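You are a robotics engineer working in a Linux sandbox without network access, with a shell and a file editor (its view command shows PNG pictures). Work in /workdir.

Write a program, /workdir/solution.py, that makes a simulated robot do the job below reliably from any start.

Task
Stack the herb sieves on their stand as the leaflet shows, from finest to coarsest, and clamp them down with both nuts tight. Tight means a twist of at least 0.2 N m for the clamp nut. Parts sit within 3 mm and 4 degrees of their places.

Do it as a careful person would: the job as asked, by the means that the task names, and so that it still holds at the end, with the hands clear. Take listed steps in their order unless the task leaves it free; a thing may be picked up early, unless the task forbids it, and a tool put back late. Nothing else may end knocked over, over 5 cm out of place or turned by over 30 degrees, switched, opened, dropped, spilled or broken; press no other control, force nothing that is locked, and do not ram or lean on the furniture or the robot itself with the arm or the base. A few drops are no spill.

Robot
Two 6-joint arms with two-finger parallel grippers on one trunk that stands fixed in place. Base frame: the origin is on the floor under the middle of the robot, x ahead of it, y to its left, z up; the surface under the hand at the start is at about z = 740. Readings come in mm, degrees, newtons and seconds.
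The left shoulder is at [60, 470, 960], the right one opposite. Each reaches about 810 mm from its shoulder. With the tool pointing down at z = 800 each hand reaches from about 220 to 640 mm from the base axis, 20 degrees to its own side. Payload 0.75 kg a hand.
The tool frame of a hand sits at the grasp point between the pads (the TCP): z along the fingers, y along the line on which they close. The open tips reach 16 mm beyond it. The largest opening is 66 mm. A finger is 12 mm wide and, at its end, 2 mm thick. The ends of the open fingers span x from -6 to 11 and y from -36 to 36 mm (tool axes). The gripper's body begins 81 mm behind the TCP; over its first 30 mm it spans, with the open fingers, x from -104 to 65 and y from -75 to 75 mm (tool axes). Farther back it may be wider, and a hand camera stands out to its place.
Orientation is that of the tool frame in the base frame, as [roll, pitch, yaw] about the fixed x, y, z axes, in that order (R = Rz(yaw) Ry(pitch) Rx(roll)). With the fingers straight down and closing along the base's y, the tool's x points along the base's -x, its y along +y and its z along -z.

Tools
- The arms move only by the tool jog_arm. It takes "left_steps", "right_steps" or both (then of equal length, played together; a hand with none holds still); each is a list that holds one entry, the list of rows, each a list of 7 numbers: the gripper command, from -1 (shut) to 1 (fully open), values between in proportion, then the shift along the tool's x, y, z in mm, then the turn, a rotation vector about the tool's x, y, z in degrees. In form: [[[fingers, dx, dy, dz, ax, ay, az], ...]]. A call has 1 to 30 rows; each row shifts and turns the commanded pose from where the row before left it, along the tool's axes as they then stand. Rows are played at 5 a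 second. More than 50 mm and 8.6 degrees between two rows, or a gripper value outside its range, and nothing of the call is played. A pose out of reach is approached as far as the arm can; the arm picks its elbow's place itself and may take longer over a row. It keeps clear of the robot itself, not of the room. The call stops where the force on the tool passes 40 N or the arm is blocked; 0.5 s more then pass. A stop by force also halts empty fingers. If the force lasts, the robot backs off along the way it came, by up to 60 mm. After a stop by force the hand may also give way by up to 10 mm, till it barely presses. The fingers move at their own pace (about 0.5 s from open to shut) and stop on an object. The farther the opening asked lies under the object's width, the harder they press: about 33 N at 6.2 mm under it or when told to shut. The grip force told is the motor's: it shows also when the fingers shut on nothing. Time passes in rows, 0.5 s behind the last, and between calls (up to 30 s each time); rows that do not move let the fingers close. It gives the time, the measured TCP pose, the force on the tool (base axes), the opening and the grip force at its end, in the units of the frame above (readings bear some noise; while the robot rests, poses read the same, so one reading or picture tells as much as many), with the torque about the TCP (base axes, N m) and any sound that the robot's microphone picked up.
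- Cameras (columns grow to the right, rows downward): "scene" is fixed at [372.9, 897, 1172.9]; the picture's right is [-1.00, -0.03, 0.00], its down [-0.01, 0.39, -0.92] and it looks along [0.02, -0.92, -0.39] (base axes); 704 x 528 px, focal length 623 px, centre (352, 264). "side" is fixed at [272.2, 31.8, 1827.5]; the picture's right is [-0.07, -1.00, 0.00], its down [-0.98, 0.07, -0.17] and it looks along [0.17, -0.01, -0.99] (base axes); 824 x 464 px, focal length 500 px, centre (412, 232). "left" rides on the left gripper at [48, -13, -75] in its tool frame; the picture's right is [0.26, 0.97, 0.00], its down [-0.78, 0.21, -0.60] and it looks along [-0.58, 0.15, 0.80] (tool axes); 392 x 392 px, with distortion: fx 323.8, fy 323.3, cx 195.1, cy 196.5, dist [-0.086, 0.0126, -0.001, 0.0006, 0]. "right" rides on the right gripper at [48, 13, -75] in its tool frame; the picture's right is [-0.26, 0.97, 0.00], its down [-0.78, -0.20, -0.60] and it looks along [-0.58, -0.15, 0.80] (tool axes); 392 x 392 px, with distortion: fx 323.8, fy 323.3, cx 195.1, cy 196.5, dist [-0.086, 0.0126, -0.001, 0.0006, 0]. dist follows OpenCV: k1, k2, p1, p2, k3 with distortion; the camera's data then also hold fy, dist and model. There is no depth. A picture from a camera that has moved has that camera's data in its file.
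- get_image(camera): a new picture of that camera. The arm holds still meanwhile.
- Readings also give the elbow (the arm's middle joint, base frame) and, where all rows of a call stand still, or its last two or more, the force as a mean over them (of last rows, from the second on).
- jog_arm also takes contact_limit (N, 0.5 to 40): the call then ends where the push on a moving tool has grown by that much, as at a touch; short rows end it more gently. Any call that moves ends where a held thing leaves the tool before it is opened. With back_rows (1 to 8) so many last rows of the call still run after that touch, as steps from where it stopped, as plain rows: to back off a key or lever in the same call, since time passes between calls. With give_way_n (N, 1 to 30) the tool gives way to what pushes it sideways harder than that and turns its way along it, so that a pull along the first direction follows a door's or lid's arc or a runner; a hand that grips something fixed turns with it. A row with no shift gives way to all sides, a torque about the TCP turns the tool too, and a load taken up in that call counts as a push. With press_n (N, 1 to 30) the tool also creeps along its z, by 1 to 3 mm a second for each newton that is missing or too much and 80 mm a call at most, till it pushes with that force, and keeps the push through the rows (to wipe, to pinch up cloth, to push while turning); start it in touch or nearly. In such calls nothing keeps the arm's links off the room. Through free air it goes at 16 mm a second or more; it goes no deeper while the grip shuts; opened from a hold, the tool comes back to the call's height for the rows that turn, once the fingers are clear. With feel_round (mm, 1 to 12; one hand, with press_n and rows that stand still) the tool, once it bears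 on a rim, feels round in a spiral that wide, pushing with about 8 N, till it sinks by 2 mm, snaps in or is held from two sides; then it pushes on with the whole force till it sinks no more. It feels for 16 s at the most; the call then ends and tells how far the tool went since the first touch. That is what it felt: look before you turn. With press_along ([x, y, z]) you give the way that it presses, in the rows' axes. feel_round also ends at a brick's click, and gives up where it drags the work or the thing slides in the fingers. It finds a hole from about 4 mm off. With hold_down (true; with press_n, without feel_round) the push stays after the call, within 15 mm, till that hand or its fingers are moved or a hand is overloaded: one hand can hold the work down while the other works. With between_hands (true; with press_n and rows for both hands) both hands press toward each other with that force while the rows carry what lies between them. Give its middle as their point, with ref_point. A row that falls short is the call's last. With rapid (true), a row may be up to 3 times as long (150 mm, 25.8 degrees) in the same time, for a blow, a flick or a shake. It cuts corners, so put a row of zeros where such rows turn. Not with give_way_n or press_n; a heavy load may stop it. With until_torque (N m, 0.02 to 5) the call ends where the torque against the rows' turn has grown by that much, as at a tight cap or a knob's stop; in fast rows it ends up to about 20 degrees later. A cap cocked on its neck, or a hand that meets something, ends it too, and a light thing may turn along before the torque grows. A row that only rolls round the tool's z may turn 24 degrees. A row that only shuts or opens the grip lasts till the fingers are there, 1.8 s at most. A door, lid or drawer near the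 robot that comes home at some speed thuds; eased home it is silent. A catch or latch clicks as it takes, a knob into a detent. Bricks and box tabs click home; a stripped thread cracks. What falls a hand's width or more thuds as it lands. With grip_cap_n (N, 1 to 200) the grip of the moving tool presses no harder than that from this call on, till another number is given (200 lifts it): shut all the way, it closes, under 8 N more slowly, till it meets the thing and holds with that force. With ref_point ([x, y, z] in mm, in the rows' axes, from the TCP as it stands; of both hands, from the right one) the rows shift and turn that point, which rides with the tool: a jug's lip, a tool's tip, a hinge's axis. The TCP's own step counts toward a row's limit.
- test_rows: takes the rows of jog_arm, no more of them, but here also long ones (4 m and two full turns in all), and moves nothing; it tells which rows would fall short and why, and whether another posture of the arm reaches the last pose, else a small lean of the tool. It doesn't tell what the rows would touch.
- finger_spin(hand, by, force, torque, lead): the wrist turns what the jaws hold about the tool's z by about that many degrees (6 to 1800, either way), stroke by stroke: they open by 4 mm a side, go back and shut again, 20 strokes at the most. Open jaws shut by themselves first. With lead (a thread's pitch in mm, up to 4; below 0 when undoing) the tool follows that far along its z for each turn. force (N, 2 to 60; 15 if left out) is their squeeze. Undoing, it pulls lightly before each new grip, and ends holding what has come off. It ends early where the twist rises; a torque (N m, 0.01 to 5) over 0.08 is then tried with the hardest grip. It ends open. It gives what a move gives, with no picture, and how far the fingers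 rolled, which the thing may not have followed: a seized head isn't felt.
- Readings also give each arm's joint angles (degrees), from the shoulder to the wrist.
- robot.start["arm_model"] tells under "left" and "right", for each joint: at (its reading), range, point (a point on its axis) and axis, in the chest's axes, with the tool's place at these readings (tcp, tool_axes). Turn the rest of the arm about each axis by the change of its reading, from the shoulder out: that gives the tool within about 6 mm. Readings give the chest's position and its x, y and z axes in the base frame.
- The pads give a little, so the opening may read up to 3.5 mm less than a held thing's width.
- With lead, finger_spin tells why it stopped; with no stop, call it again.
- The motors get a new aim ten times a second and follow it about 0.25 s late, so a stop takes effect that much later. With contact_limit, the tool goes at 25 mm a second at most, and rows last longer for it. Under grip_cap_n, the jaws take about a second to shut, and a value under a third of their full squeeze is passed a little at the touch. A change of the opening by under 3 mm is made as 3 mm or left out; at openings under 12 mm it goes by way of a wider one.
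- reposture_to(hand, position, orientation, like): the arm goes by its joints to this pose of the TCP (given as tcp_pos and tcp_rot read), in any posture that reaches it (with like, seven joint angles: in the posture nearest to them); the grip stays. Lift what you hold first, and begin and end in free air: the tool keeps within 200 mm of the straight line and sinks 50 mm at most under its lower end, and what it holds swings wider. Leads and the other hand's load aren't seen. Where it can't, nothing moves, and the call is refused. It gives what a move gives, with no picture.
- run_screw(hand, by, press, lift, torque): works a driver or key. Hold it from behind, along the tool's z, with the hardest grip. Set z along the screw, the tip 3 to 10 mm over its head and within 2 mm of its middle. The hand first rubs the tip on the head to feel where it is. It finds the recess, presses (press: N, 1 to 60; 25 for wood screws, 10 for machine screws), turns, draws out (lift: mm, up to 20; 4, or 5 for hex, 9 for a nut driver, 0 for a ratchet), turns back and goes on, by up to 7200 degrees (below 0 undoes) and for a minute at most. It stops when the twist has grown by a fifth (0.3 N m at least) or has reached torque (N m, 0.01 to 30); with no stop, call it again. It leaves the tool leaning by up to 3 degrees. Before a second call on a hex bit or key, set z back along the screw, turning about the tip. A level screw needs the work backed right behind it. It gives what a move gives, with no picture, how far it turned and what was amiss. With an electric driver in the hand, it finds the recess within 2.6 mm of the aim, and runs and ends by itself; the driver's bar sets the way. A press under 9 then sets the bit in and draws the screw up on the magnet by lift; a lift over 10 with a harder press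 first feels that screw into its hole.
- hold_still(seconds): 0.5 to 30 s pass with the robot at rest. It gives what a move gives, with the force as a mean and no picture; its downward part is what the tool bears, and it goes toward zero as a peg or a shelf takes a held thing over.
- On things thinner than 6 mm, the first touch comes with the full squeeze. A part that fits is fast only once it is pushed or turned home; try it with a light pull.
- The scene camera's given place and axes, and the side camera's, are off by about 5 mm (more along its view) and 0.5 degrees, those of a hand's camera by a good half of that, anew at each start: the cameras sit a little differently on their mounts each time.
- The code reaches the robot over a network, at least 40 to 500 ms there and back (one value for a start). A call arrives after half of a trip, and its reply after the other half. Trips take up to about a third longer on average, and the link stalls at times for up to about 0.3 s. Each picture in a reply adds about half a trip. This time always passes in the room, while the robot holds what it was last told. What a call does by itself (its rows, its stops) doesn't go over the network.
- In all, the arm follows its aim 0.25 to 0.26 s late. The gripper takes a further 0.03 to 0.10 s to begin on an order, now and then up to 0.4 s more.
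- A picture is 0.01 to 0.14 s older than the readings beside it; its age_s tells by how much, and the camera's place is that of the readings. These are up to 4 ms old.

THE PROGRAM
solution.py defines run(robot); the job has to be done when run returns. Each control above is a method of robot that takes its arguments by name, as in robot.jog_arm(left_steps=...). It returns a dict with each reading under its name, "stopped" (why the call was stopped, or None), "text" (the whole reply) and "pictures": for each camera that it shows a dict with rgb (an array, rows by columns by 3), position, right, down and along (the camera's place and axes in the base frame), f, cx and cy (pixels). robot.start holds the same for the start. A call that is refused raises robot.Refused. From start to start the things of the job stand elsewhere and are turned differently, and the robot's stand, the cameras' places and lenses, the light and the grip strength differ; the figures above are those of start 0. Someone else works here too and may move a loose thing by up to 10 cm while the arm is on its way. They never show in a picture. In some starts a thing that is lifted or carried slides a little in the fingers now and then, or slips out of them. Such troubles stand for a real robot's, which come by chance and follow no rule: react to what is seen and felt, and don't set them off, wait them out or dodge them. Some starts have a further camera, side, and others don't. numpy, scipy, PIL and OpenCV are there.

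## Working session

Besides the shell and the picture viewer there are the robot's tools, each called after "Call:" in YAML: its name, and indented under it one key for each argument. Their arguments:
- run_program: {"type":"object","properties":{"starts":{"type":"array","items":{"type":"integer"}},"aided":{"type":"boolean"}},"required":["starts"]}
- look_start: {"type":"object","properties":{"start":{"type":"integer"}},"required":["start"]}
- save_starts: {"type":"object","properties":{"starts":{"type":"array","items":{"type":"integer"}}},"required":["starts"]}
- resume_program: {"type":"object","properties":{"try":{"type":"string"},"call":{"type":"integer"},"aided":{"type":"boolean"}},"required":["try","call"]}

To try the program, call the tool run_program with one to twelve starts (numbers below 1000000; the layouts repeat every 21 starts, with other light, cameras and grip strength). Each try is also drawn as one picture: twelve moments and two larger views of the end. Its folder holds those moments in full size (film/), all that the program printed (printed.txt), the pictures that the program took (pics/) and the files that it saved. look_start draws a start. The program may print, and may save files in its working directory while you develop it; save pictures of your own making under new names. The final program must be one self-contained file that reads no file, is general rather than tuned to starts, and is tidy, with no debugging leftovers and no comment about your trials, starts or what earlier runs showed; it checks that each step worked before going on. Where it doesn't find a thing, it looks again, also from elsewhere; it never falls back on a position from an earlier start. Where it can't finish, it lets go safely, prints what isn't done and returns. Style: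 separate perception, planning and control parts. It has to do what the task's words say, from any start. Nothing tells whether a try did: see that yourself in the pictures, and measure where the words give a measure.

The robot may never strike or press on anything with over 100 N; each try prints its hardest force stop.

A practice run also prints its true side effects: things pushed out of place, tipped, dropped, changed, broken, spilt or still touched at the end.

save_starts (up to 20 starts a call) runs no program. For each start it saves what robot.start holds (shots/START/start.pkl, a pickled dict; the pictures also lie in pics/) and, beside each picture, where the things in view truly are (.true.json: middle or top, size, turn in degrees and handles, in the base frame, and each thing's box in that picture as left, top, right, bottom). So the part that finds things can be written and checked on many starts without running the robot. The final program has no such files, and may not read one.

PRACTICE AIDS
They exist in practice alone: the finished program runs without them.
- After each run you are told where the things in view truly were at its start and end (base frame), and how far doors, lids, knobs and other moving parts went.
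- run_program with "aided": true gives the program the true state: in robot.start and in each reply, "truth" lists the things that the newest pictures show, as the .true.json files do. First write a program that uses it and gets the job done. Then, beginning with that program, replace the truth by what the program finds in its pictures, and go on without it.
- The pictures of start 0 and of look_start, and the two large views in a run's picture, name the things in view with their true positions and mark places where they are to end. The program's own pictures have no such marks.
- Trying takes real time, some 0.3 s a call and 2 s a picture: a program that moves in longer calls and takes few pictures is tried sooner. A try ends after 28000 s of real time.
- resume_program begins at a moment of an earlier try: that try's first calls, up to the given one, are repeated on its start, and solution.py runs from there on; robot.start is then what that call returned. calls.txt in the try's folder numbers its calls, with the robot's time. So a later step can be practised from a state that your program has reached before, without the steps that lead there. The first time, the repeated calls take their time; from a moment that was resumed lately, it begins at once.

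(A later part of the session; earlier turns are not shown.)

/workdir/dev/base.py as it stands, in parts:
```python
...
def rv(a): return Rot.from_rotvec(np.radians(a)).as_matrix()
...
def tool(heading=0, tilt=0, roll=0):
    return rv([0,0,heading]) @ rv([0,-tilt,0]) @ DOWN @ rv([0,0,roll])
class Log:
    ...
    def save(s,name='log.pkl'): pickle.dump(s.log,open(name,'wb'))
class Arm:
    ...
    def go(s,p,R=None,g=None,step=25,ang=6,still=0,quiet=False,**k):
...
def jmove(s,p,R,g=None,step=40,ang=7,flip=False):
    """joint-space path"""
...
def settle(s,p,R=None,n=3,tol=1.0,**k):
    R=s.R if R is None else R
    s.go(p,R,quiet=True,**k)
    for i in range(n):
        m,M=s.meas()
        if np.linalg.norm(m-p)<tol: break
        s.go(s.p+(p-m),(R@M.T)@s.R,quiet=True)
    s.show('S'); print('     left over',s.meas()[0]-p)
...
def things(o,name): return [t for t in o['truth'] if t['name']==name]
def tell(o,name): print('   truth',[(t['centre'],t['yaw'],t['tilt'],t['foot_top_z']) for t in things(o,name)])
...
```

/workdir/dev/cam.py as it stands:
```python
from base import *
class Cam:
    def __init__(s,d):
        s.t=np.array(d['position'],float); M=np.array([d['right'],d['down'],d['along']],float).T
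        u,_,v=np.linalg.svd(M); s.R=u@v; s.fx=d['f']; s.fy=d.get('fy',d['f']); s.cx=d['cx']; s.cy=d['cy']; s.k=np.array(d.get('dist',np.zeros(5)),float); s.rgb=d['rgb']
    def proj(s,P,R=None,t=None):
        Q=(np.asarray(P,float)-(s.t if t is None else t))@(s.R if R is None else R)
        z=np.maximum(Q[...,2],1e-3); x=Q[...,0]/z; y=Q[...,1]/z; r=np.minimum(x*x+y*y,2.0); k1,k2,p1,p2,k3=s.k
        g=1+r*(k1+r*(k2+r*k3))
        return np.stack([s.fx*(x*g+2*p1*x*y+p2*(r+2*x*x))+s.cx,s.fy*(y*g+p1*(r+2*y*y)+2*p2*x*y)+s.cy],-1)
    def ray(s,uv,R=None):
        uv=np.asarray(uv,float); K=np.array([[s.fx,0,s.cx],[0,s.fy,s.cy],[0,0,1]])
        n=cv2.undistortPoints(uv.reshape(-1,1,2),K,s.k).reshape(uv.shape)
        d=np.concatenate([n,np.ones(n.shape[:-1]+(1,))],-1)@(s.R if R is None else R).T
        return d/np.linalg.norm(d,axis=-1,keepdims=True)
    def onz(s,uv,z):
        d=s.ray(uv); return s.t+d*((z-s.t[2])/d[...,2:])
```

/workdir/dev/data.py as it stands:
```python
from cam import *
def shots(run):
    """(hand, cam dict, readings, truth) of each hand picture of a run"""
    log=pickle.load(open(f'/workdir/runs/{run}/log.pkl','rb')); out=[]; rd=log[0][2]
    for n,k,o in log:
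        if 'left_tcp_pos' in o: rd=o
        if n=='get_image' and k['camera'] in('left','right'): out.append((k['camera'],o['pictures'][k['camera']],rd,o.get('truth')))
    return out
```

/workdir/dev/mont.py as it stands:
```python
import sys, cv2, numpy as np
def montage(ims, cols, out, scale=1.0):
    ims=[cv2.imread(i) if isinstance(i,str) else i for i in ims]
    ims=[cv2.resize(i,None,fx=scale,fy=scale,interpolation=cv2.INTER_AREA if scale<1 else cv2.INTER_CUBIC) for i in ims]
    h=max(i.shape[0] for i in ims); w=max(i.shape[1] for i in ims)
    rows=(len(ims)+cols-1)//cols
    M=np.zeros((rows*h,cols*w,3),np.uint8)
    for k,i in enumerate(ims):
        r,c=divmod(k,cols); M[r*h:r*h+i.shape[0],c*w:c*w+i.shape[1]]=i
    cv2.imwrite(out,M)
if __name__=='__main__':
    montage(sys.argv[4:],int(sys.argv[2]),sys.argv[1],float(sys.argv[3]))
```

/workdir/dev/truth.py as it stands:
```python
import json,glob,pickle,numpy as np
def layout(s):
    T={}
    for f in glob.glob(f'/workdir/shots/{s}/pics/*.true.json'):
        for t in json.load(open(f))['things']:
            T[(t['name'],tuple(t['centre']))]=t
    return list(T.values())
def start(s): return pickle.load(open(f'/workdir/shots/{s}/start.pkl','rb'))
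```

View /workdir/v/a.png

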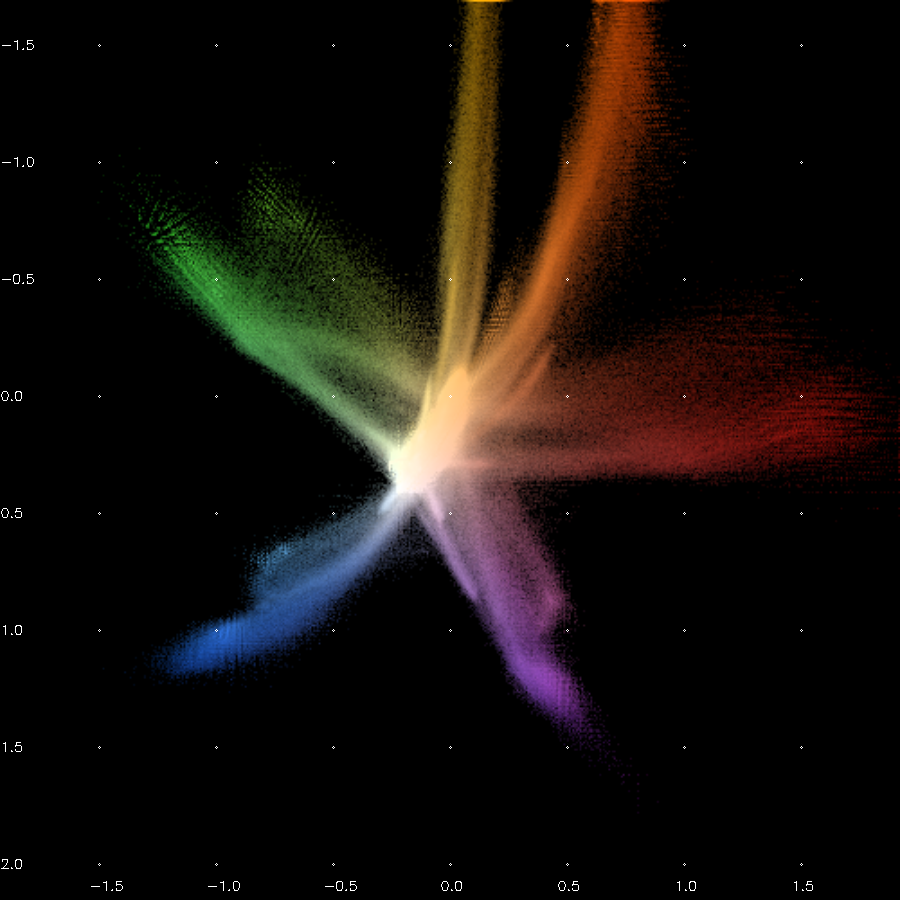

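```bash
cd /workdir; python3 - <<'EOF'
import sys; sys.path.insert(0,'dev')
from data import *
from scipy.optimize import least_squares
S=[s for s in shots('004_start0') if s[0]=='right'][-2:]
c1,c2=Cam(S[0][1]),Cam(S[1][1])
px=lambda x,y,o=0:(np.array([x-o,y])+.5)/2-.5
def res(v):
    a,zp=v[12],v[13]; r=[]
    W=lambda x,y,z:np.array([570+x,-20+y,z])
    for c,w,pts in((c1,v[:6],[(W(-55,-82,zp),px(60,93)),(W(55,82,zp),px(592,361)),(W(-55,-82,742),px(72,45)),(W(0,-a,zp+5),px(177,275)),(W(0,a,zp+5),px(620,295)),(W(0,0,zp+6),px(425,280))]),(c2,v[6:12],[(W(55,-82,zp),px(979,165,784)),(W(55,82,zp),px(1320,190,784)),(W(0,-a,zp+5),px(1018,75,784)),(W(0,a,zp+5),px(1331,108,784)),(W(0,-a,954),px(1015,619,784)),(W(0,a,954),px(1468,582,784))])):
        for P,u in pts: r+=list(c.proj(P,rv(w[:3])@c.R,c.t+w[3:])-u)
    return np.array(r+list(v[:12]*.02)+[(zp-754)*.3])
o=least_squares(res,np.r_[np.zeros(12),66,754]); print(o.x,o.fun)
EOF
cat > dev/e4.py <<'EOF'
def nut(o,near): 
    t=min(things(o,'clamp nut'),key=lambda t:np.linalg.norm(np.array(t['centre'])-near)); return np.array(t['centre']),t
def run(robot):
    r=Log(robot); R=Arm(r,'right'); T=robot.start
    try:
        st=np.array(things(T,'sieve stand')[0]['centre']); rod=st+[0,-66,107]
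        c,_=nut(T,np.array([305,-146,749]))
        R.jmove(c+[10,-10,150],tool(50,0),g=.6)
        R.settle(c+[0,0,40]); R.settle(c+[0,0,13]); R.go(R.p,g=-1,still=3); R.go(R.p+[0,0,100]); r.get_image(camera='right')
        R.jmove([400,-235,1010],tool(60,0)); R.jmove(rod+[0,0,40],tool(80,0)); o=r.get_image(camera='right')
        for dz in (25,20,15,13,13,13,13):
            c,t=nut(R.rd,rod); print('nut',c-rod,t['tilt'],t['yaw'])
            R.go(R.p+(rod+[0,0,dz]-c)*.9,still=1)
        r.get_image(camera='right')
        for i in range(7):
            R.go(R.p+[0,0,-3],step=3); c,t=nut(R.rd,rod); print('nut',c-rod,t['tilt'],t['yaw'])
        r.get_image(camera='right');  r.get_image(camera='scene')
        for i in range(8):
            o=r.finger_spin(hand='right',by=180 if i<4 else 720,force=15,torque=.3,lead=1.25); R.rd=o
            c,t=nut(o,rod); print('nut',c-rod,t['tilt'],t['yaw'],o['time'],o['right_tcp_pos'],o['right_contact_force'],[l for l in o['text'].split('\n') if not l.startswith(('time','left_','right_','chest'))]); tell(o,'sieve stand')
        r.get_image(camera='right')
    finally:
        r.save()
EOF
cat dev/base.py dev/e4.py > solution.py; python3 dev/mock.py 6 2>&1 | tail -3
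```

```text
[ -2.8  -2.4  -1.5 -12.9  10.    3.8  -0.5  -1.   -0.1  -4.3   1.6   3.7  64.5 754.7] [ 0.4 -1.2 -0.7 -1.2 -0.5  0.2  2.  -0.2  1.9 -0.9 -3.3  3.3 -0.2  1.  -0.7  0.4  0.1 -0.4  1.5 -0.5 -0.1  0.3 -0.4 -0.6 -0.1 -0.  -0.  -0.3  0.2  0.1 -0.  -0.  -0.  -0.1  0.   0.1  0.2]
OUT OF REACH right [  211.3 -1533.8  2368.3]
OUT OF REACH right [  211.3 -1533.8  2365.3]
dry run ok
```

```bash
cd /workdir; sed -i 's/\[0,-66,107\]/[0,-64,107]/' dev/e4.py; cat dev/base.py dev/e4.py > solution.py
```

```text
(no output)
```

Call:
run_program:
  starts: [6]
  aided: true

```text
start 6: the program ran to its end; ended at 279 s after 41 calls; force stops 0; side effects: none; picture: runs/008_start6/film.png
truly, at the start (base frame, mm): catch pan middle [670.0, -123.0, 753.0], turned 94.0 degrees; green sieve middle [489.0, -18.0, 753.0], turned 100.0 degrees; red sieve middle [374.0, 161.0, 753.0], turned -52.0 degrees; blue sieve middle [594.0, -368.0, 753.0], turned -60.0 degrees; yellow sieve middle [650.0, 98.0, 753.0], turned -161.0 degrees; purple sieve middle [342.0, -50.0, 753.0], turned 20.0 degrees; orange sieve middle [382.0, -326.0, 753.0], turned -83.0 degrees; sieve lid middle [385.0, -481.0, 753.0], turned 159.0 degrees; clamp bar middle [362.0, -201.0, 755.0], turned -177.0 degrees; clamp nut middle [569.0, -30.0, 749.0], turned 24.0 degrees; clamp nut middle [305.0, -146.0, 749.0], turned 64.0 degrees; sieve stand middle [520.0, -170.0, 847.0], turned -90.0 degrees
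truly, at the end (base frame, mm): catch pan middle [670.0, -123.0, 753.0], turned 94.0 degrees; green sieve middle [489.0, -18.0, 753.0], turned 100.0 degrees; red sieve middle [374.0, 161.0, 753.0], turned -52.0 degrees; blue sieve middle [594.0, -368.0, 753.0], turned -60.0 degrees; yellow sieve middle [650.0, 98.0, 753.0], turned -161.0 degrees; purple sieve middle [342.0, -50.0, 753.0], turned 20.0 degrees; orange sieve middle [382.0, -326.0, 753.0], turned -83.0 degrees; sieve lid middle [385.0, -481.0, 753.0], turned 159.0 degrees; clamp bar middle [362.0, -201.0, 755.0], turned -177.0 degrees; clamp nut middle [569.0, -30.0, 749.0], turned 24.0 degrees; clamp nut middle [520.0, -235.0, 948.0], turned 121.0 degrees; sieve stand middle [520.0, -171.0, 847.0], turned -90.0 degrees; leaflet middle [789.0, -450.0, 873.0], turned -92.0 degrees
] T [-0.07, 0.37, -0.04] open 25.3 q [27.4, 34.6, 0.0, 55.7, 0.0, 90.0, -52.5]  []
nut [0. 1. 5.] 5 89.0
 right t 30.5 cmd [ 520.  -231.3  967.3] err [0.2 0.2 2.3] rot [-0.1  0.2 -0.1] F [4.6, 3.0, 4.8] T [-0.09, 0.35, -0.02] open 25.0 q [27.4, 34.6, 0.0, 56.1, 0.0, 89.6, -52.5]  []
nut [1. 1. 3.] 6 88.0
 right t 31.4 cmd [ 520.  -231.3  964.3] err [ 0.1 -0.2  2.3] rot [-0.1  0.2 -0.1] F [4.6, 2.4, 4.6] T [-0.11, 0.34, -0.01] open 25.0 q [27.4, 34.6, 0.0, 56.7, 0.0, 89.0, -52.5]  []
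nut [0. 1. 0.] 6 88.0
 right t 32.3 cmd [ 520.  -231.3  961.3] err [-0.2  0.5  1.7] rot [-0.1  0.2 -0.1] F [4.8, 3.0, 5.4] T [-0.17, 0.3, -0.01] open 25.0 q [27.5, 34.6, 0.0, 57.3, 0.0, 88.3, -52.5]  []
nut [ 0.  0. -4.] 5 85.0
nut [ 0.  0. -5.] 0 -97.0 40.8 [515.2, -241.8, 957.9] [13.5, 6.7, 1.9] ['fingers rolled: 180.0', 'strokes: 2']
   truth [([520.0, -170.0, 847.0], -90.0, 0, [740.0, 954.0])]
nut [ 0.  0. -6.] 0 -156.0 78.0 [515.3, -241.1, 961.7] [-7.0, -3.0, -0.3] ['fingers rolled: 56.0', 'strokes: 4', 'stopped: the arm has no room for the strokes']
   truth [([520.0, -170.0, 847.0], -90.0, 0, [740.0, 954.0])]
nut [ 0. -1. -6.] 0 129.0 121.3 [515.7, -240.5, 960.8] [-4.8, -2.3, -0.2] ['fingers rolled: 72.0', 'strokes: 4', 'stopped: the arm has no room for the strokes']
   truth [([520.0, -171.0, 847.0], -90.0, 0, [740.0, 954.0])]
nut [ 0. -1. -6.] 0 127.0 154.5 [514.8, -241.7, 960.1] [0.9, 0.9, -0.5] ['fingers rolled: 3.0', 'strokes: 3', 'stopped: the arm has no room for the strokes']
   truth [([520.0, -171.0, 847.0], -90.0, 0, [740.0, 954.0])]
nut [ 0. -1. -6.] 0 122.0 186.3 [514.3, -242.9, 959.6] [11.7, 5.6, 3.0] ['fingers rolled: 3.0', 'strokes: 3', 'stopped: the arm has no room for the strokes']
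   truth [([520.0, -171.0, 847.0], -90.0, 0, [740.0, 954.0])]
nut [ 0. -1. -6.] 0 121.0 241.6 [516.7, -244.4, 957.4] [4.1, 0.6, 1.9] ['fingers rolled: 5.0', 'strokes: 3', 'stopped: the arm has no room for the strokes']
   truth [([520.0, -171.0, 847.0], -90.0, 0, [740.0, 954.0])]
nut [ 0. -1. -6.] 0 121.0 274.6 [515.8, -245.9, 995.2] [-13.4, -6.7, -5.8] ['stopped: the force on the tool changed by as much as was asked; the commanded pose is now the measured one', 'fingers rolled: 0.0', 'strokes: 0']
   truth [([520.0, -171.0, 847.0], -90.0, 0, [740.0, 954.0])]
nut [ 0. -1. -6.] 0 121.0 278.6 [516.5, -246.1, 995.4] [0.6, -0.7, -0.7] ['fingers rolled: 0.0', 'strokes: 0', 'stopped: the jaws are shut, and hold nothing']
   truth [([520.0, -171.0, 847.0], -90.0, 0, [740.0, 954.0])]
```

```bash
cd /workdir; d=$(ls -dt runs/* | head -1); tail -n +9 $d/printed.txt | sed 's/ q \[.*//' | cut -c1-330 | head -40; python3 dev/mont.py v/a.png 4 1.0 $(ls $d/pics/*_right.png | tail -4)
```

```text
J right t 17.6 cmd [ 520. -234.  994.] err [-1.8 -0.2  1.8] rot [ 0.1  0.3 -0.5] F [-15.9, -8.8, -6.6] T [0.16, -0.16, 0.01] open 25.3
nut [-1. -2. 28.] 2 90.0
 right t 19.0 cmd [ 520.9 -232.2  991.3] err [-1.8 -0.9  2.4] rot [-0.1  0.4 -0.3] F [-16.7, -9.6, -5.9] T [0.08, 0.02, -0.01] open 25.3
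nut [ 0. -1. 26.] 3 91.0
 right t 20.1 cmd [ 520.9 -231.3  985.9] err [ 1.2 -0.3  5.6] rot [ 0.2 -0.2 -0.3] F [2.8, 0.4, 3.9] T [-0.08, 0.32, -0.02] open 25.3
nut [ 3.  1. 24.] 3 91.0
 right t 21.2 cmd [ 518.2 -232.2  977.8] err [ 1.8 -0.4 -1.8] rot [-0.1  0.4 -0.3] F [10.5, 4.2, 4.0] T [-0.04, 0.31, -0.04] open 25.3
nut [1. 0. 9.] 3 91.0
 right t 22.3 cmd [ 517.3 -232.2  981.4] err [ 1.5 -0.2 -5.9] rot [-0.3  0.8 -0.2] F [-0.4, 0.6, -3.4] T [0.19, -0.23, -0.01] open 25.3
nut [-1.  0.  8.] 3 91.0
 right t 23.5 cmd [ 518.2 -232.2  985.9] err [-0.3 -0.7 -7.8] rot [-0.4  1.  -0.2] F [-7.4, -3.5, -6.8] T [0.19, -0.21, 0.01] open 25.3
nut [-2. -1. 11.] 3 91.0
 right t 24.5 cmd [ 520.  -231.3  987.7] err [-0.5 -0.6 -1.5] rot [-0.1  0.4 -0.2] F [-14.3, -8.6, -6.2] T [0.21, -0.23, 0.03] open 25.3
nut [ 0.  0. 19.] 3 91.0
 right t 25.6 cmd [ 520.  -231.3  982.3] err [0.9 0.3 2. ] rot [ 0.   0.1 -0.2] F [6.5, 2.4, 5.3] T [-0.07, 0.33, 0.02] open 25.3
 right t 26.9 cmd [ 520.  -231.3  979.3] err [ 0.5 -0.1  0.3] rot [-0.1  0.2 -0.2] F [3.5, 2.9, 2.6] T [-0.01, 0.21, 0.02] open 25.3
nut [ 1.  1. 12.] 3 91.0
 right t 27.8 cmd [ 520.  -231.3  976.3] err [0.9 0.1 2. ] rot [ 0.   0.1 -0.2] F [6.8, 4.2, 4.0] T [-0.04, 0.32, 0.0] open 25.3
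nut [ 1.  1. 11.] 3 91.0
 right t 28.7 cmd [ 520.  -231.3  973.3] err [ 0.4 -0.1  1.7] rot [-0.1  0.2 -0.2] F [5.5, 2.0, 5.6] T [-0.1, 0.28, 0.03] open 25.3
nut [1. 1. 8.] 3 91.0
 right t 29.6 cmd [ 520.  -231.3  970.3] err [0.  0.1 1.2] rot [-0.1  0.3 -0.1] F [7.2, 3.1, 5.7] T [-0.07, 0.37, -0.04] open 25.3
nut [0. 1. 5.] 5 89.0
 right t 30.5 cmd [ 520.  -231.3  967.3] err [0.2 0.2 2.3] rot [-0.1  0.2 -0.1] F [4.6, 3.0, 4.8] T [-0.09, 0.35, -0.02] open 25.0
nut [1. 1. 3.] 6 88.0
 right t 31.4 cmd [ 520.  -231.3  964.3] err [ 0.1 -0.2  2.3] rot [-0.1  0.2 -0.1] F [4.6, 2.4, 4.6] T [-0.11, 0.34, -0.01] open 25.0
nut [0. 1. 0.] 6 88.0
 right t 32.3 cmd [ 520.  -231.3  961.3] err [-0.2  0.5  1.7] rot [-0.1  0.2 -0.1] F [4.8, 3.0, 5.4] T [-0.17, 0.3, -0.01] open 25.0
nut [ 0.  0. -4.] 5 85.0
nut [ 0.  0. -5.] 0 -97.0 40.8 [515.2, -241.8, 957.9] [13.5, 6.7, 1.9] ['fingers rolled: 180.0', 'strokes: 2']
   truth [([520.0, -170.0, 847.0], -90.0, 0, [740.0, 954.0])]
nut [ 0.  0. -6.] 0 -156.0 78.0 [515.3, -241.1, 961.7] [-7.0, -3.0, -0.3] ['fingers rolled: 56.0', 'strokes: 4', 'stopped: the arm has no room for the strokes']
   truth [([520.0, -170.0, 847.0], -90.0, 0, [740.0, 954.0])]
nut [ 0. -1. -6.] 0 129.0 121.3 [515.7, -240.5, 960.8] [-4.8, -2.3, -0.2] ['fingers rolled: 72.0', 'strokes: 4', 'stopped: the arm has no room for the strokes']
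   truth [([520.0, -171.0, 847.0], -90.0, 0, [740.0, 954.0])]
nut [ 0. -1. -6.] 0 127.0 154.5 [514.8, -241.7, 960.1] [0.9, 0.9, -0.5] ['fingers rolled: 3.0', 'strokes: 3', 'stopped: the arm has no room for the strokes']
   truth [([520.0, -171.0, 847.0], -90.0, 0, [740.0, 954.0])]
nut [ 0. -1. -6.] 0 122.0 186.3 [514.3, -242.9, 959.6] [11.7, 5.6, 3.0] ['fingers rolled: 3.0', 'strokes: 3', 'stopped: the arm has no room for the strokes']
   truth [([520.0, -171.0, 847.0], -90.0, 0, [740.0, 954.0])]
nut [ 0. -1. -6.] 0 121.0 241.6 [516.7, -244.4, 957.4] [4.1, 0.6, 1.9] ['fingers rolled: 5.0', 'strokes: 3', 'stopped: the arm has no room for the strokes']
```

View /workdir/v/a.png

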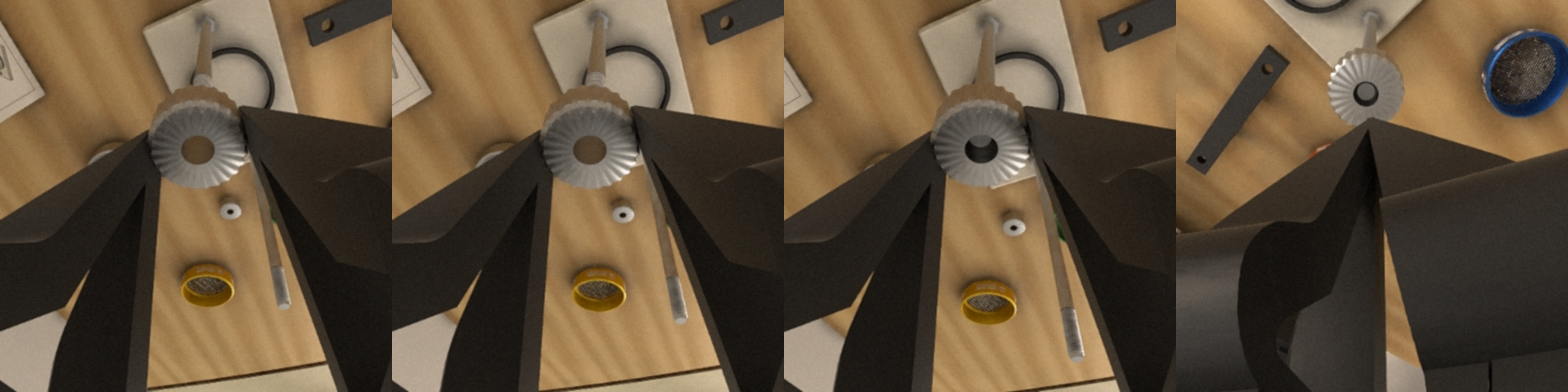

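```bash
cd /workdir; tail -14 runs/008_start6/calls.txt; python3 - <<'EOF'
import sys; sys.path.insert(0,'dev')
from base import *
log=pickle.load(open('runs/008_start6/log.pkl','rb'))
for n,k,o in log:
    if n=='finger_spin': print(o['right_joint angles'],o['right_wrist_torque'],o['right_opening'],o['right_tcp_rot'])
EOF
cat > dev/e5.py <<'EOF'
def nut(o,near): 
    t=min(things(o,'clamp nut'),key=lambda t:np.linalg.norm(np.array(t['centre'])-near)); return np.array(t['centre']),t
def run(robot):
    r=Log(robot); R=Arm(r,'right'); T=robot.start; rod=np.array([520,-234,954])
    def say(tag):
        o=R.rd; c,t=nut(o,rod); print(tag,'nut',c-rod,t['foot_top_z'],t['tilt'],t['yaw'],'q7',o['right_joint angles'][6],'tcp',o['right_tcp_pos'],'F',o['right_contact_force'],'T',o['right_wrist_torque'],o['right_opening'],o['stopped'] or '')
    try:
        r.get_image(camera='right')
        for i in range(5):
            R.go(R.p+[0,0,-3],step=3,quiet=True); say('down')
        R.go(R.p+[0,0,12],quiet=True); say('up')
        R.go(R.p,g=.3,still=3,quiet=True); say('open')
        R0=R.R@rv([0,0,-60])
        for k in range(7):
            R.go(R.p,R0,g=.3,ang=8,quiet=True); R.go(R.p,g=-1,still=3,quiet=True); say('grip')
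            for j in range(1,4):
                R.go(R.p,R0@rv([0,0,60*j]),ang=8,quiet=True); say('turn')
            R.go(R.p,g=.3,still=3,quiet=True)
        r.get_image(camera='right')
    finally:
        r.save()
EOF
cat dev/base.py dev/e5.py > solution.py
```

```text
28 30.5 s jog_arm
29 31.4 s jog_arm
30 32.3 s jog_arm
31 32.5 s get_image
32 32.8 s get_image
33 40.8 s finger_spin
34 78.0 s finger_spin
35 121.3 s finger_spin
36 154.5 s finger_spin
37 186.3 s finger_spin
38 241.6 s finger_spin
39 274.6 s finger_spin
40 278.6 s finger_spin
41 278.8 s get_image
[26.6, 32.9, 0.0, 61.3, 0.1, 86.6, 126.5] [-0.19, 0.1, 0.05] 39.0 [-179.3, 0.5, 80.1]
[26.4, 32.8, 0.0, 60.8, 0.8, 87.1, 160.9] [0.05, -0.31, 0.05] 25.9 [-179.1, 0.4, 45.4]
[26.2, 32.7, 0.0, 61.1, 1.5, 86.6, 164.4] [0.01, -0.38, 0.04] 25.9 [-178.5, 0.0, 41.6]
[25.9, 32.5, 0.0, 61.6, 2.0, 86.4, 164.5] [-0.04, -0.33, 0.02] 25.6 [-177.9, 0.0, 41.2]
[25.5, 32.4, 0.0, 61.9, 2.6, 86.4, 162.0] [-0.17, 0.27, 0.07] 25.0 [-177.3, -0.1, 43.3]
[24.9, 32.3, 0.0, 62.4, 3.5, 85.4, 138.5] [-0.03, -0.37, 0.04] 25.9 [-177.3, -2.1, 66.0]
[24.8, 32.4, 0.0, 55.0, 3.4, 93.4, 146.3] [0.2, -0.25, 0.03] 65.9 [-176.7, -1.1, 58.6]
[24.8, 32.4, 0.0, 55.0, 3.3, 93.3, 146.3] [0.05, 0.08, 0.02] 0.0 [-176.9, -1.2, 58.6]
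```

Call:
resume_program:
  try: "008_start6"
  call: 32
  aided: true

```text
start 6: the program ran to its end; ended at 148 s after 51 calls; force stops 0; side effects: none; picture: runs/009_start6/film.png
truly, at the start (base frame, mm): catch pan middle [670.0, -123.0, 753.0], turned 94.0 degrees; green sieve middle [489.0, -18.0, 753.0], turned 100.0 degrees; red sieve middle [374.0, 161.0, 753.0], turned -52.0 degrees; blue sieve middle [594.0, -368.0, 753.0], turned -60.0 degrees; yellow sieve middle [650.0, 98.0, 753.0], turned -161.0 degrees; purple sieve middle [342.0, -50.0, 753.0], turned 20.0 degrees; orange sieve middle [382.0, -326.0, 753.0], turned -83.0 degrees; sieve lid middle [385.0, -481.0, 753.0], turned 159.0 degrees; clamp bar middle [362.0, -201.0, 755.0], turned -177.0 degrees; clamp nut middle [569.0, -30.0, 749.0], turned 24.0 degrees; clamp nut middle [305.0, -146.0, 749.0], turned 64.0 degrees; sieve stand middle [520.0, -170.0, 847.0], turned -90.0 degrees
truly, at the end (base frame, mm): catch pan middle [670.0, -123.0, 753.0], turned 94.0 degrees; green sieve middle [489.0, -18.0, 753.0], turned 100.0 degrees; red sieve middle [374.0, 161.0, 753.0], turned -52.0 degrees; blue sieve middle [594.0, -368.0, 753.0], turned -60.0 degrees; yellow sieve middle [650.0, 98.0, 753.0], turned -161.0 degrees; purple sieve middle [342.0, -50.0, 753.0], turned 20.0 degrees; orange sieve middle [382.0, -326.0, 753.0], turned -83.0 degrees; sieve lid middle [385.0, -481.0, 753.0], turned 159.0 degrees; clamp bar middle [362.0, -201.0, 755.0], turned -177.0 degrees; clamp nut middle [569.0, -30.0, 749.0], turned 24.0 degrees; clamp nut middle [567.0, -254.0, 948.0], turned 37.0 degrees; sieve stand middle [546.0, -194.0, 847.0], turned -71.0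 degrees; leaflet middle [789.0, -450.0, 873.0], turned -92.0 degrees
.34, 0.3, -0.02] 24.6 
turn nut [ 5. -9. -5.] [940.0, 959.0] 2 83.0 q7 -53.4 tcp [525.2, -238.0, 956.0] F [-0.8, -2.1, 0.3] T [0.06, 0.08, 0.1] 24.6 
turn nut [ -1. -11.  -5.] [939.0, 958.0] 0 22.0 q7 6.7 tcp [525.8, -244.6, 955.6] F [-1.4, -4.9, -0.1] T [0.29, -0.02, 0.08] 24.6 
turn nut [  4. -14.  -6.] [939.0, 957.0] 0 -38.0 q7 66.1 tcp [529.4, -255.4, 954.7] F [4.6, -5.2, 3.8] T [-0.03, 0.22, 0.11] 24.6 
grip nut [ 15. -16.  -6.] [939.0, 957.0] 0 77.0 q7 -112.5 tcp [519.3, -230.6, 955.9] F [1.6, 0.5, 0.0] T [-0.09, 0.12, -0.02] 0.0 
turn nut [ 15. -16.  -6.] [939.0, 957.0] 0 77.0 q7 -53.1 tcp [519.5, -230.2, 956.0] F [-2.3, -1.1, -0.3] T [-0.17, 0.17, 0.04] 0.0 
turn nut [ 15. -16.  -6.] [939.0, 957.0] 0 77.0 q7 6.6 tcp [519.4, -231.1, 956.4] F [-2.2, -1.1, -0.2] T [-0.15, 0.17, 0.03] 0.0 
turn nut [ 15. -16.  -6.] [939.0, 957.0] 0 77.0 q7 66.7 tcp [519.6, -230.9, 955.7] F [-5.6, -2.0, -1.5] T [-0.05, -0.06, 0.06] 0.0 
grip nut [ 47. -20.  -6.] [939.0, 957.0] 0 37.0 q7 -113.0 tcp [520.1, -231.0, 960.1] F [-5.7, -2.9, -0.1] T [0.12, 0.01, -0.04] 0.0 
turn nut [ 47. -20.  -6.] [939.0, 957.0] 0 37.0 q7 -53.5 tcp [520.3, -230.7, 959.9] F [1.5, 0.7, 2.7] T [-0.24, 0.22, 0.01] 0.0 
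turn nut [ 47. -20.  -6.] [939.0, 957.0] 0 37.0 q7 6.5 tcp [520.7, -230.5, 959.4] F [-1.6, 0.4, 1.4] T [-0.13, 0.0, 0.03] 0.0 
turn nut [ 47. -20.  -6.] [939.0, 957.0] 0 37.0 q7 66.4 tcp [520.1, -230.6, 958.5] F [-4.7, -2.9, -0.5] T [-0.05, -0.18, 0.01] 0.0 
grip nut [ 47. -20.  -6.] [939.0, 957.0] 0 37.0 q7 -113.0 tcp [520.5, -230.9, 957.1] F [9.6, 4.3, 4.3] T [-0.21, 0.22, -0.01] 0.0 
turn nut [ 47. -20.  -6.] [939.0, 957.0] 0 37.0 q7 -53.6 tcp [519.6, -231.3, 957.9] F [-15.6, -7.6, -4.5] T [0.02, -0.29, 0.0] 0.0 
turn nut [ 47. -20.  -6.] [939.0, 957.0] 0 37.0 q7 6.4 tcp [520.5, -230.8, 958.3] F [-4.2, -2.5, -0.9] T [0.0, -0.17, 0.0] 0.0 
turn nut [ 47. -20.  -6.] [939.0, 957.0] 0 37.0 q7 66.6 tcp [519.7, -230.6, 958.4] F [-4.5, -1.5, -1.4] T [0.0, -0.12, -0.01] 0.0 
grip nut [ 47. -20.  -6.] [939.0, 957.0] 0 37.0 q7 -113.0 tcp [520.3, -231.5, 958.2] F [-4.1, -2.2, -0.8] T [0.23, -0.2, -0.01] 0.0 
turn nut [ 47. -20.  -6.] [939.0, 957.0] 0 37.0 q7 -53.5 tcp [520.2, -231.1, 958.1] F [-8.9, -4.6, -2.8] T [0.01, -0.33, 0.01] 0.0 
turn nut [ 47. -20.  -6.] [939.0, 957.0] 0 37.0 q7 6.4 tcp [520.1, -231.3, 957.9] F [6.7, 3.0, 3.3] T [-0.15, 0.22, 0.03] 0.0 
turn nut [ 47. -20.  -6.] [939.0, 957.0] 0 37.0 q7 66.8 tcp [520.4, -231.7, 957.3] F [7.0, 3.2, 3.0] T [-0.04, 0.28, 0.01] 0.0
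```

```bash
cd /workdir; d=$(ls -dt runs/* | head -1); echo $d; head -24 $d/printed.txt | cut -c1-200
```

```text
runs/009_start6
down nut [ 0.  0. -5.] [940.0, 958.0] 0 85.0 q7 -52.5 tcp [520.7, -230.1, 961.3] F [4.4, 2.6, 4.2] T [-0.24, 0.18, -0.01] 65.9 
down nut [ 0.  0. -5.] [940.0, 958.0] 0 85.0 q7 -52.5 tcp [520.4, -230.7, 958.1] F [5.6, 3.6, 5.0] T [-0.25, 0.17, 0.01] 65.9 
down nut [ 0.  0. -5.] [940.0, 958.0] 0 85.0 q7 -52.5 tcp [521.3, -229.9, 957.3] F [2.6, 1.7, 4.7] T [-0.24, 0.22, -0.02] 65.9 
down nut [ 0.  0. -5.] [940.0, 958.0] 0 85.0 q7 -52.6 tcp [521.4, -230.4, 954.3] F [1.8, 1.8, 5.0] T [-0.19, 0.22, -0.04] 65.9 
down nut [ 0.  0. -5.] [940.0, 958.0] 0 85.0 q7 -52.6 tcp [521.2, -230.8, 951.1] F [3.2, 2.2, 4.6] T [-0.2, 0.25, -0.01] 65.9 
up nut [ 0.  0. -5.] [940.0, 958.0] 0 85.0 q7 -52.6 tcp [518.2, -232.2, 952.9] F [-10.9, -5.6, -4.4] T [0.06, -0.27, 0.0] 65.9 
open nut [ 0.  0. -5.] [940.0, 958.0] 0 85.0 q7 -52.6 tcp [518.5, -232.3, 954.3] F [-10.1, -5.0, -4.5] T [0.12, -0.3, 0.02] 42.9 
grip nut [ 4. -1. -5.] [940.0, 958.0] 0 85.0 q7 -112.7 tcp [521.2, -236.0, 955.2] F [-10.3, -6.5, -0.1] T [0.1, -0.02, 0.02] 25.6 
turn nut [ 2. -1. -5.] [940.0, 959.0] 1 25.0 q7 -53.3 tcp [521.9, -235.3, 955.7] F [-6.7, -5.6, 0.5] T [-0.03, 0.33, 0.04] 25.6 
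turn nut [ 1. -2. -5.] [940.0, 958.0] 0 -36.0 q7 6.9 tcp [523.2, -237.9, 955.4] F [4.5, -0.4, 0.2] T [0.26, -0.03, 0.03] 25.6 
turn nut [ 1. -2. -5.] [940.0, 958.0] 0 -96.0 q7 66.7 tcp [523.0, -240.6, 955.1] F [-5.1, -3.9, 0.7] T [-0.09, -0.21, 0.05] 25.6 
grip nut [ 7. -4. -5.] [940.0, 958.0] 0 -97.0 q7 -112.6 tcp [522.3, -237.5, 954.9] F [1.5, -0.8, -0.7] T [-0.11, 0.22, 0.0] 25.6 
turn nut [ 4. -4. -5.] [940.0, 958.0] 1 -156.0 q7 -53.5 tcp [523.5, -235.8, 955.3] F [-6.6, -3.4, -0.3] T [0.1, -0.23, 0.05] 25.6 
turn nut [ 0. -5. -5.] [940.0, 958.0] 0 143.0 q7 6.6 tcp [523.7, -239.5, 955.4] F [-0.8, -2.6, -0.4] T [0.21, -0.12, 0.06] 25.6 
turn nut [ 2. -6. -6.] [939.0, 957.0] 0 82.0 q7 66.8 tcp [525.3, -245.8, 954.7] F [-3.5, -6.8, 0.8] T [0.11, -0.05, 0.07] 25.6 
grip nut [11. -9. -6.] [939.0, 957.0] 0 141.0 q7 -112.9 tcp [523.9, -240.2, 954.8] F [13.9, 5.8, 6.3] T [-0.34, 0.3, -0.02] 24.6 
turn nut [ 5. -9. -5.] [940.0, 959.0] 2 83.0 q7 -53.4 tcp [525.2, -238.0, 956.0] F [-0.8, -2.1, 0.3] T [0.06, 0.08, 0.1] 24.6 
turn nut [ -1. -11.  -5.] [939.0, 958.0] 0 22.0 q7 6.7 tcp [525.8, -244.6, 955.6] F [-1.4, -4.9, -0.1] T [0.29, -0.02, 0.08] 24.6 
turn nut [  4. -14.  -6.] [939.0, 957.0] 0 -38.0 q7 66.1 tcp [529.4, -255.4, 954.7] F [4.6, -5.2, 3.8] T [-0.03, 0.22, 0.11] 24.6 
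grip nut [ 15. -16.  -6.] [939.0, 957.0] 0 77.0 q7 -112.5 tcp [519.3, -230.6, 955.9] F [1.6, 0.5, 0.0] T [-0.09, 0.12, -0.02] 0.0 
turn nut [ 15. -16.  -6.] [939.0, 957.0] 0 77.0 q7 -53.1 tcp [519.5, -230.2, 956.0] F [-2.3, -1.1, -0.3] T [-0.17, 0.17, 0.04] 0.0 
turn nut [ 15. -16.  -6.] [939.0, 957.0] 0 77.0 q7 6.6 tcp [519.4, -231.1, 956.4] F [-2.2, -1.1, -0.2] T [-0.15, 0.17, 0.03] 0.0 
turn nut [ 15. -16.  -6.] [939.0, 957.0] 0 77.0 q7 66.7 tcp [519.6, -230.9, 955.7] F [-5.6, -2.0, -1.5] T [-0.05, -0.06, 0.06] 0.0 
grip nut [ 47. -20.  -6.] [939.0, 957.0] 0 37.0 q7 -113.0 tcp [520.1, -231.0, 960.1] F [-5.7, -2.9, -0.1] T [0.12, 0.01, -0.04] 0.0 
```

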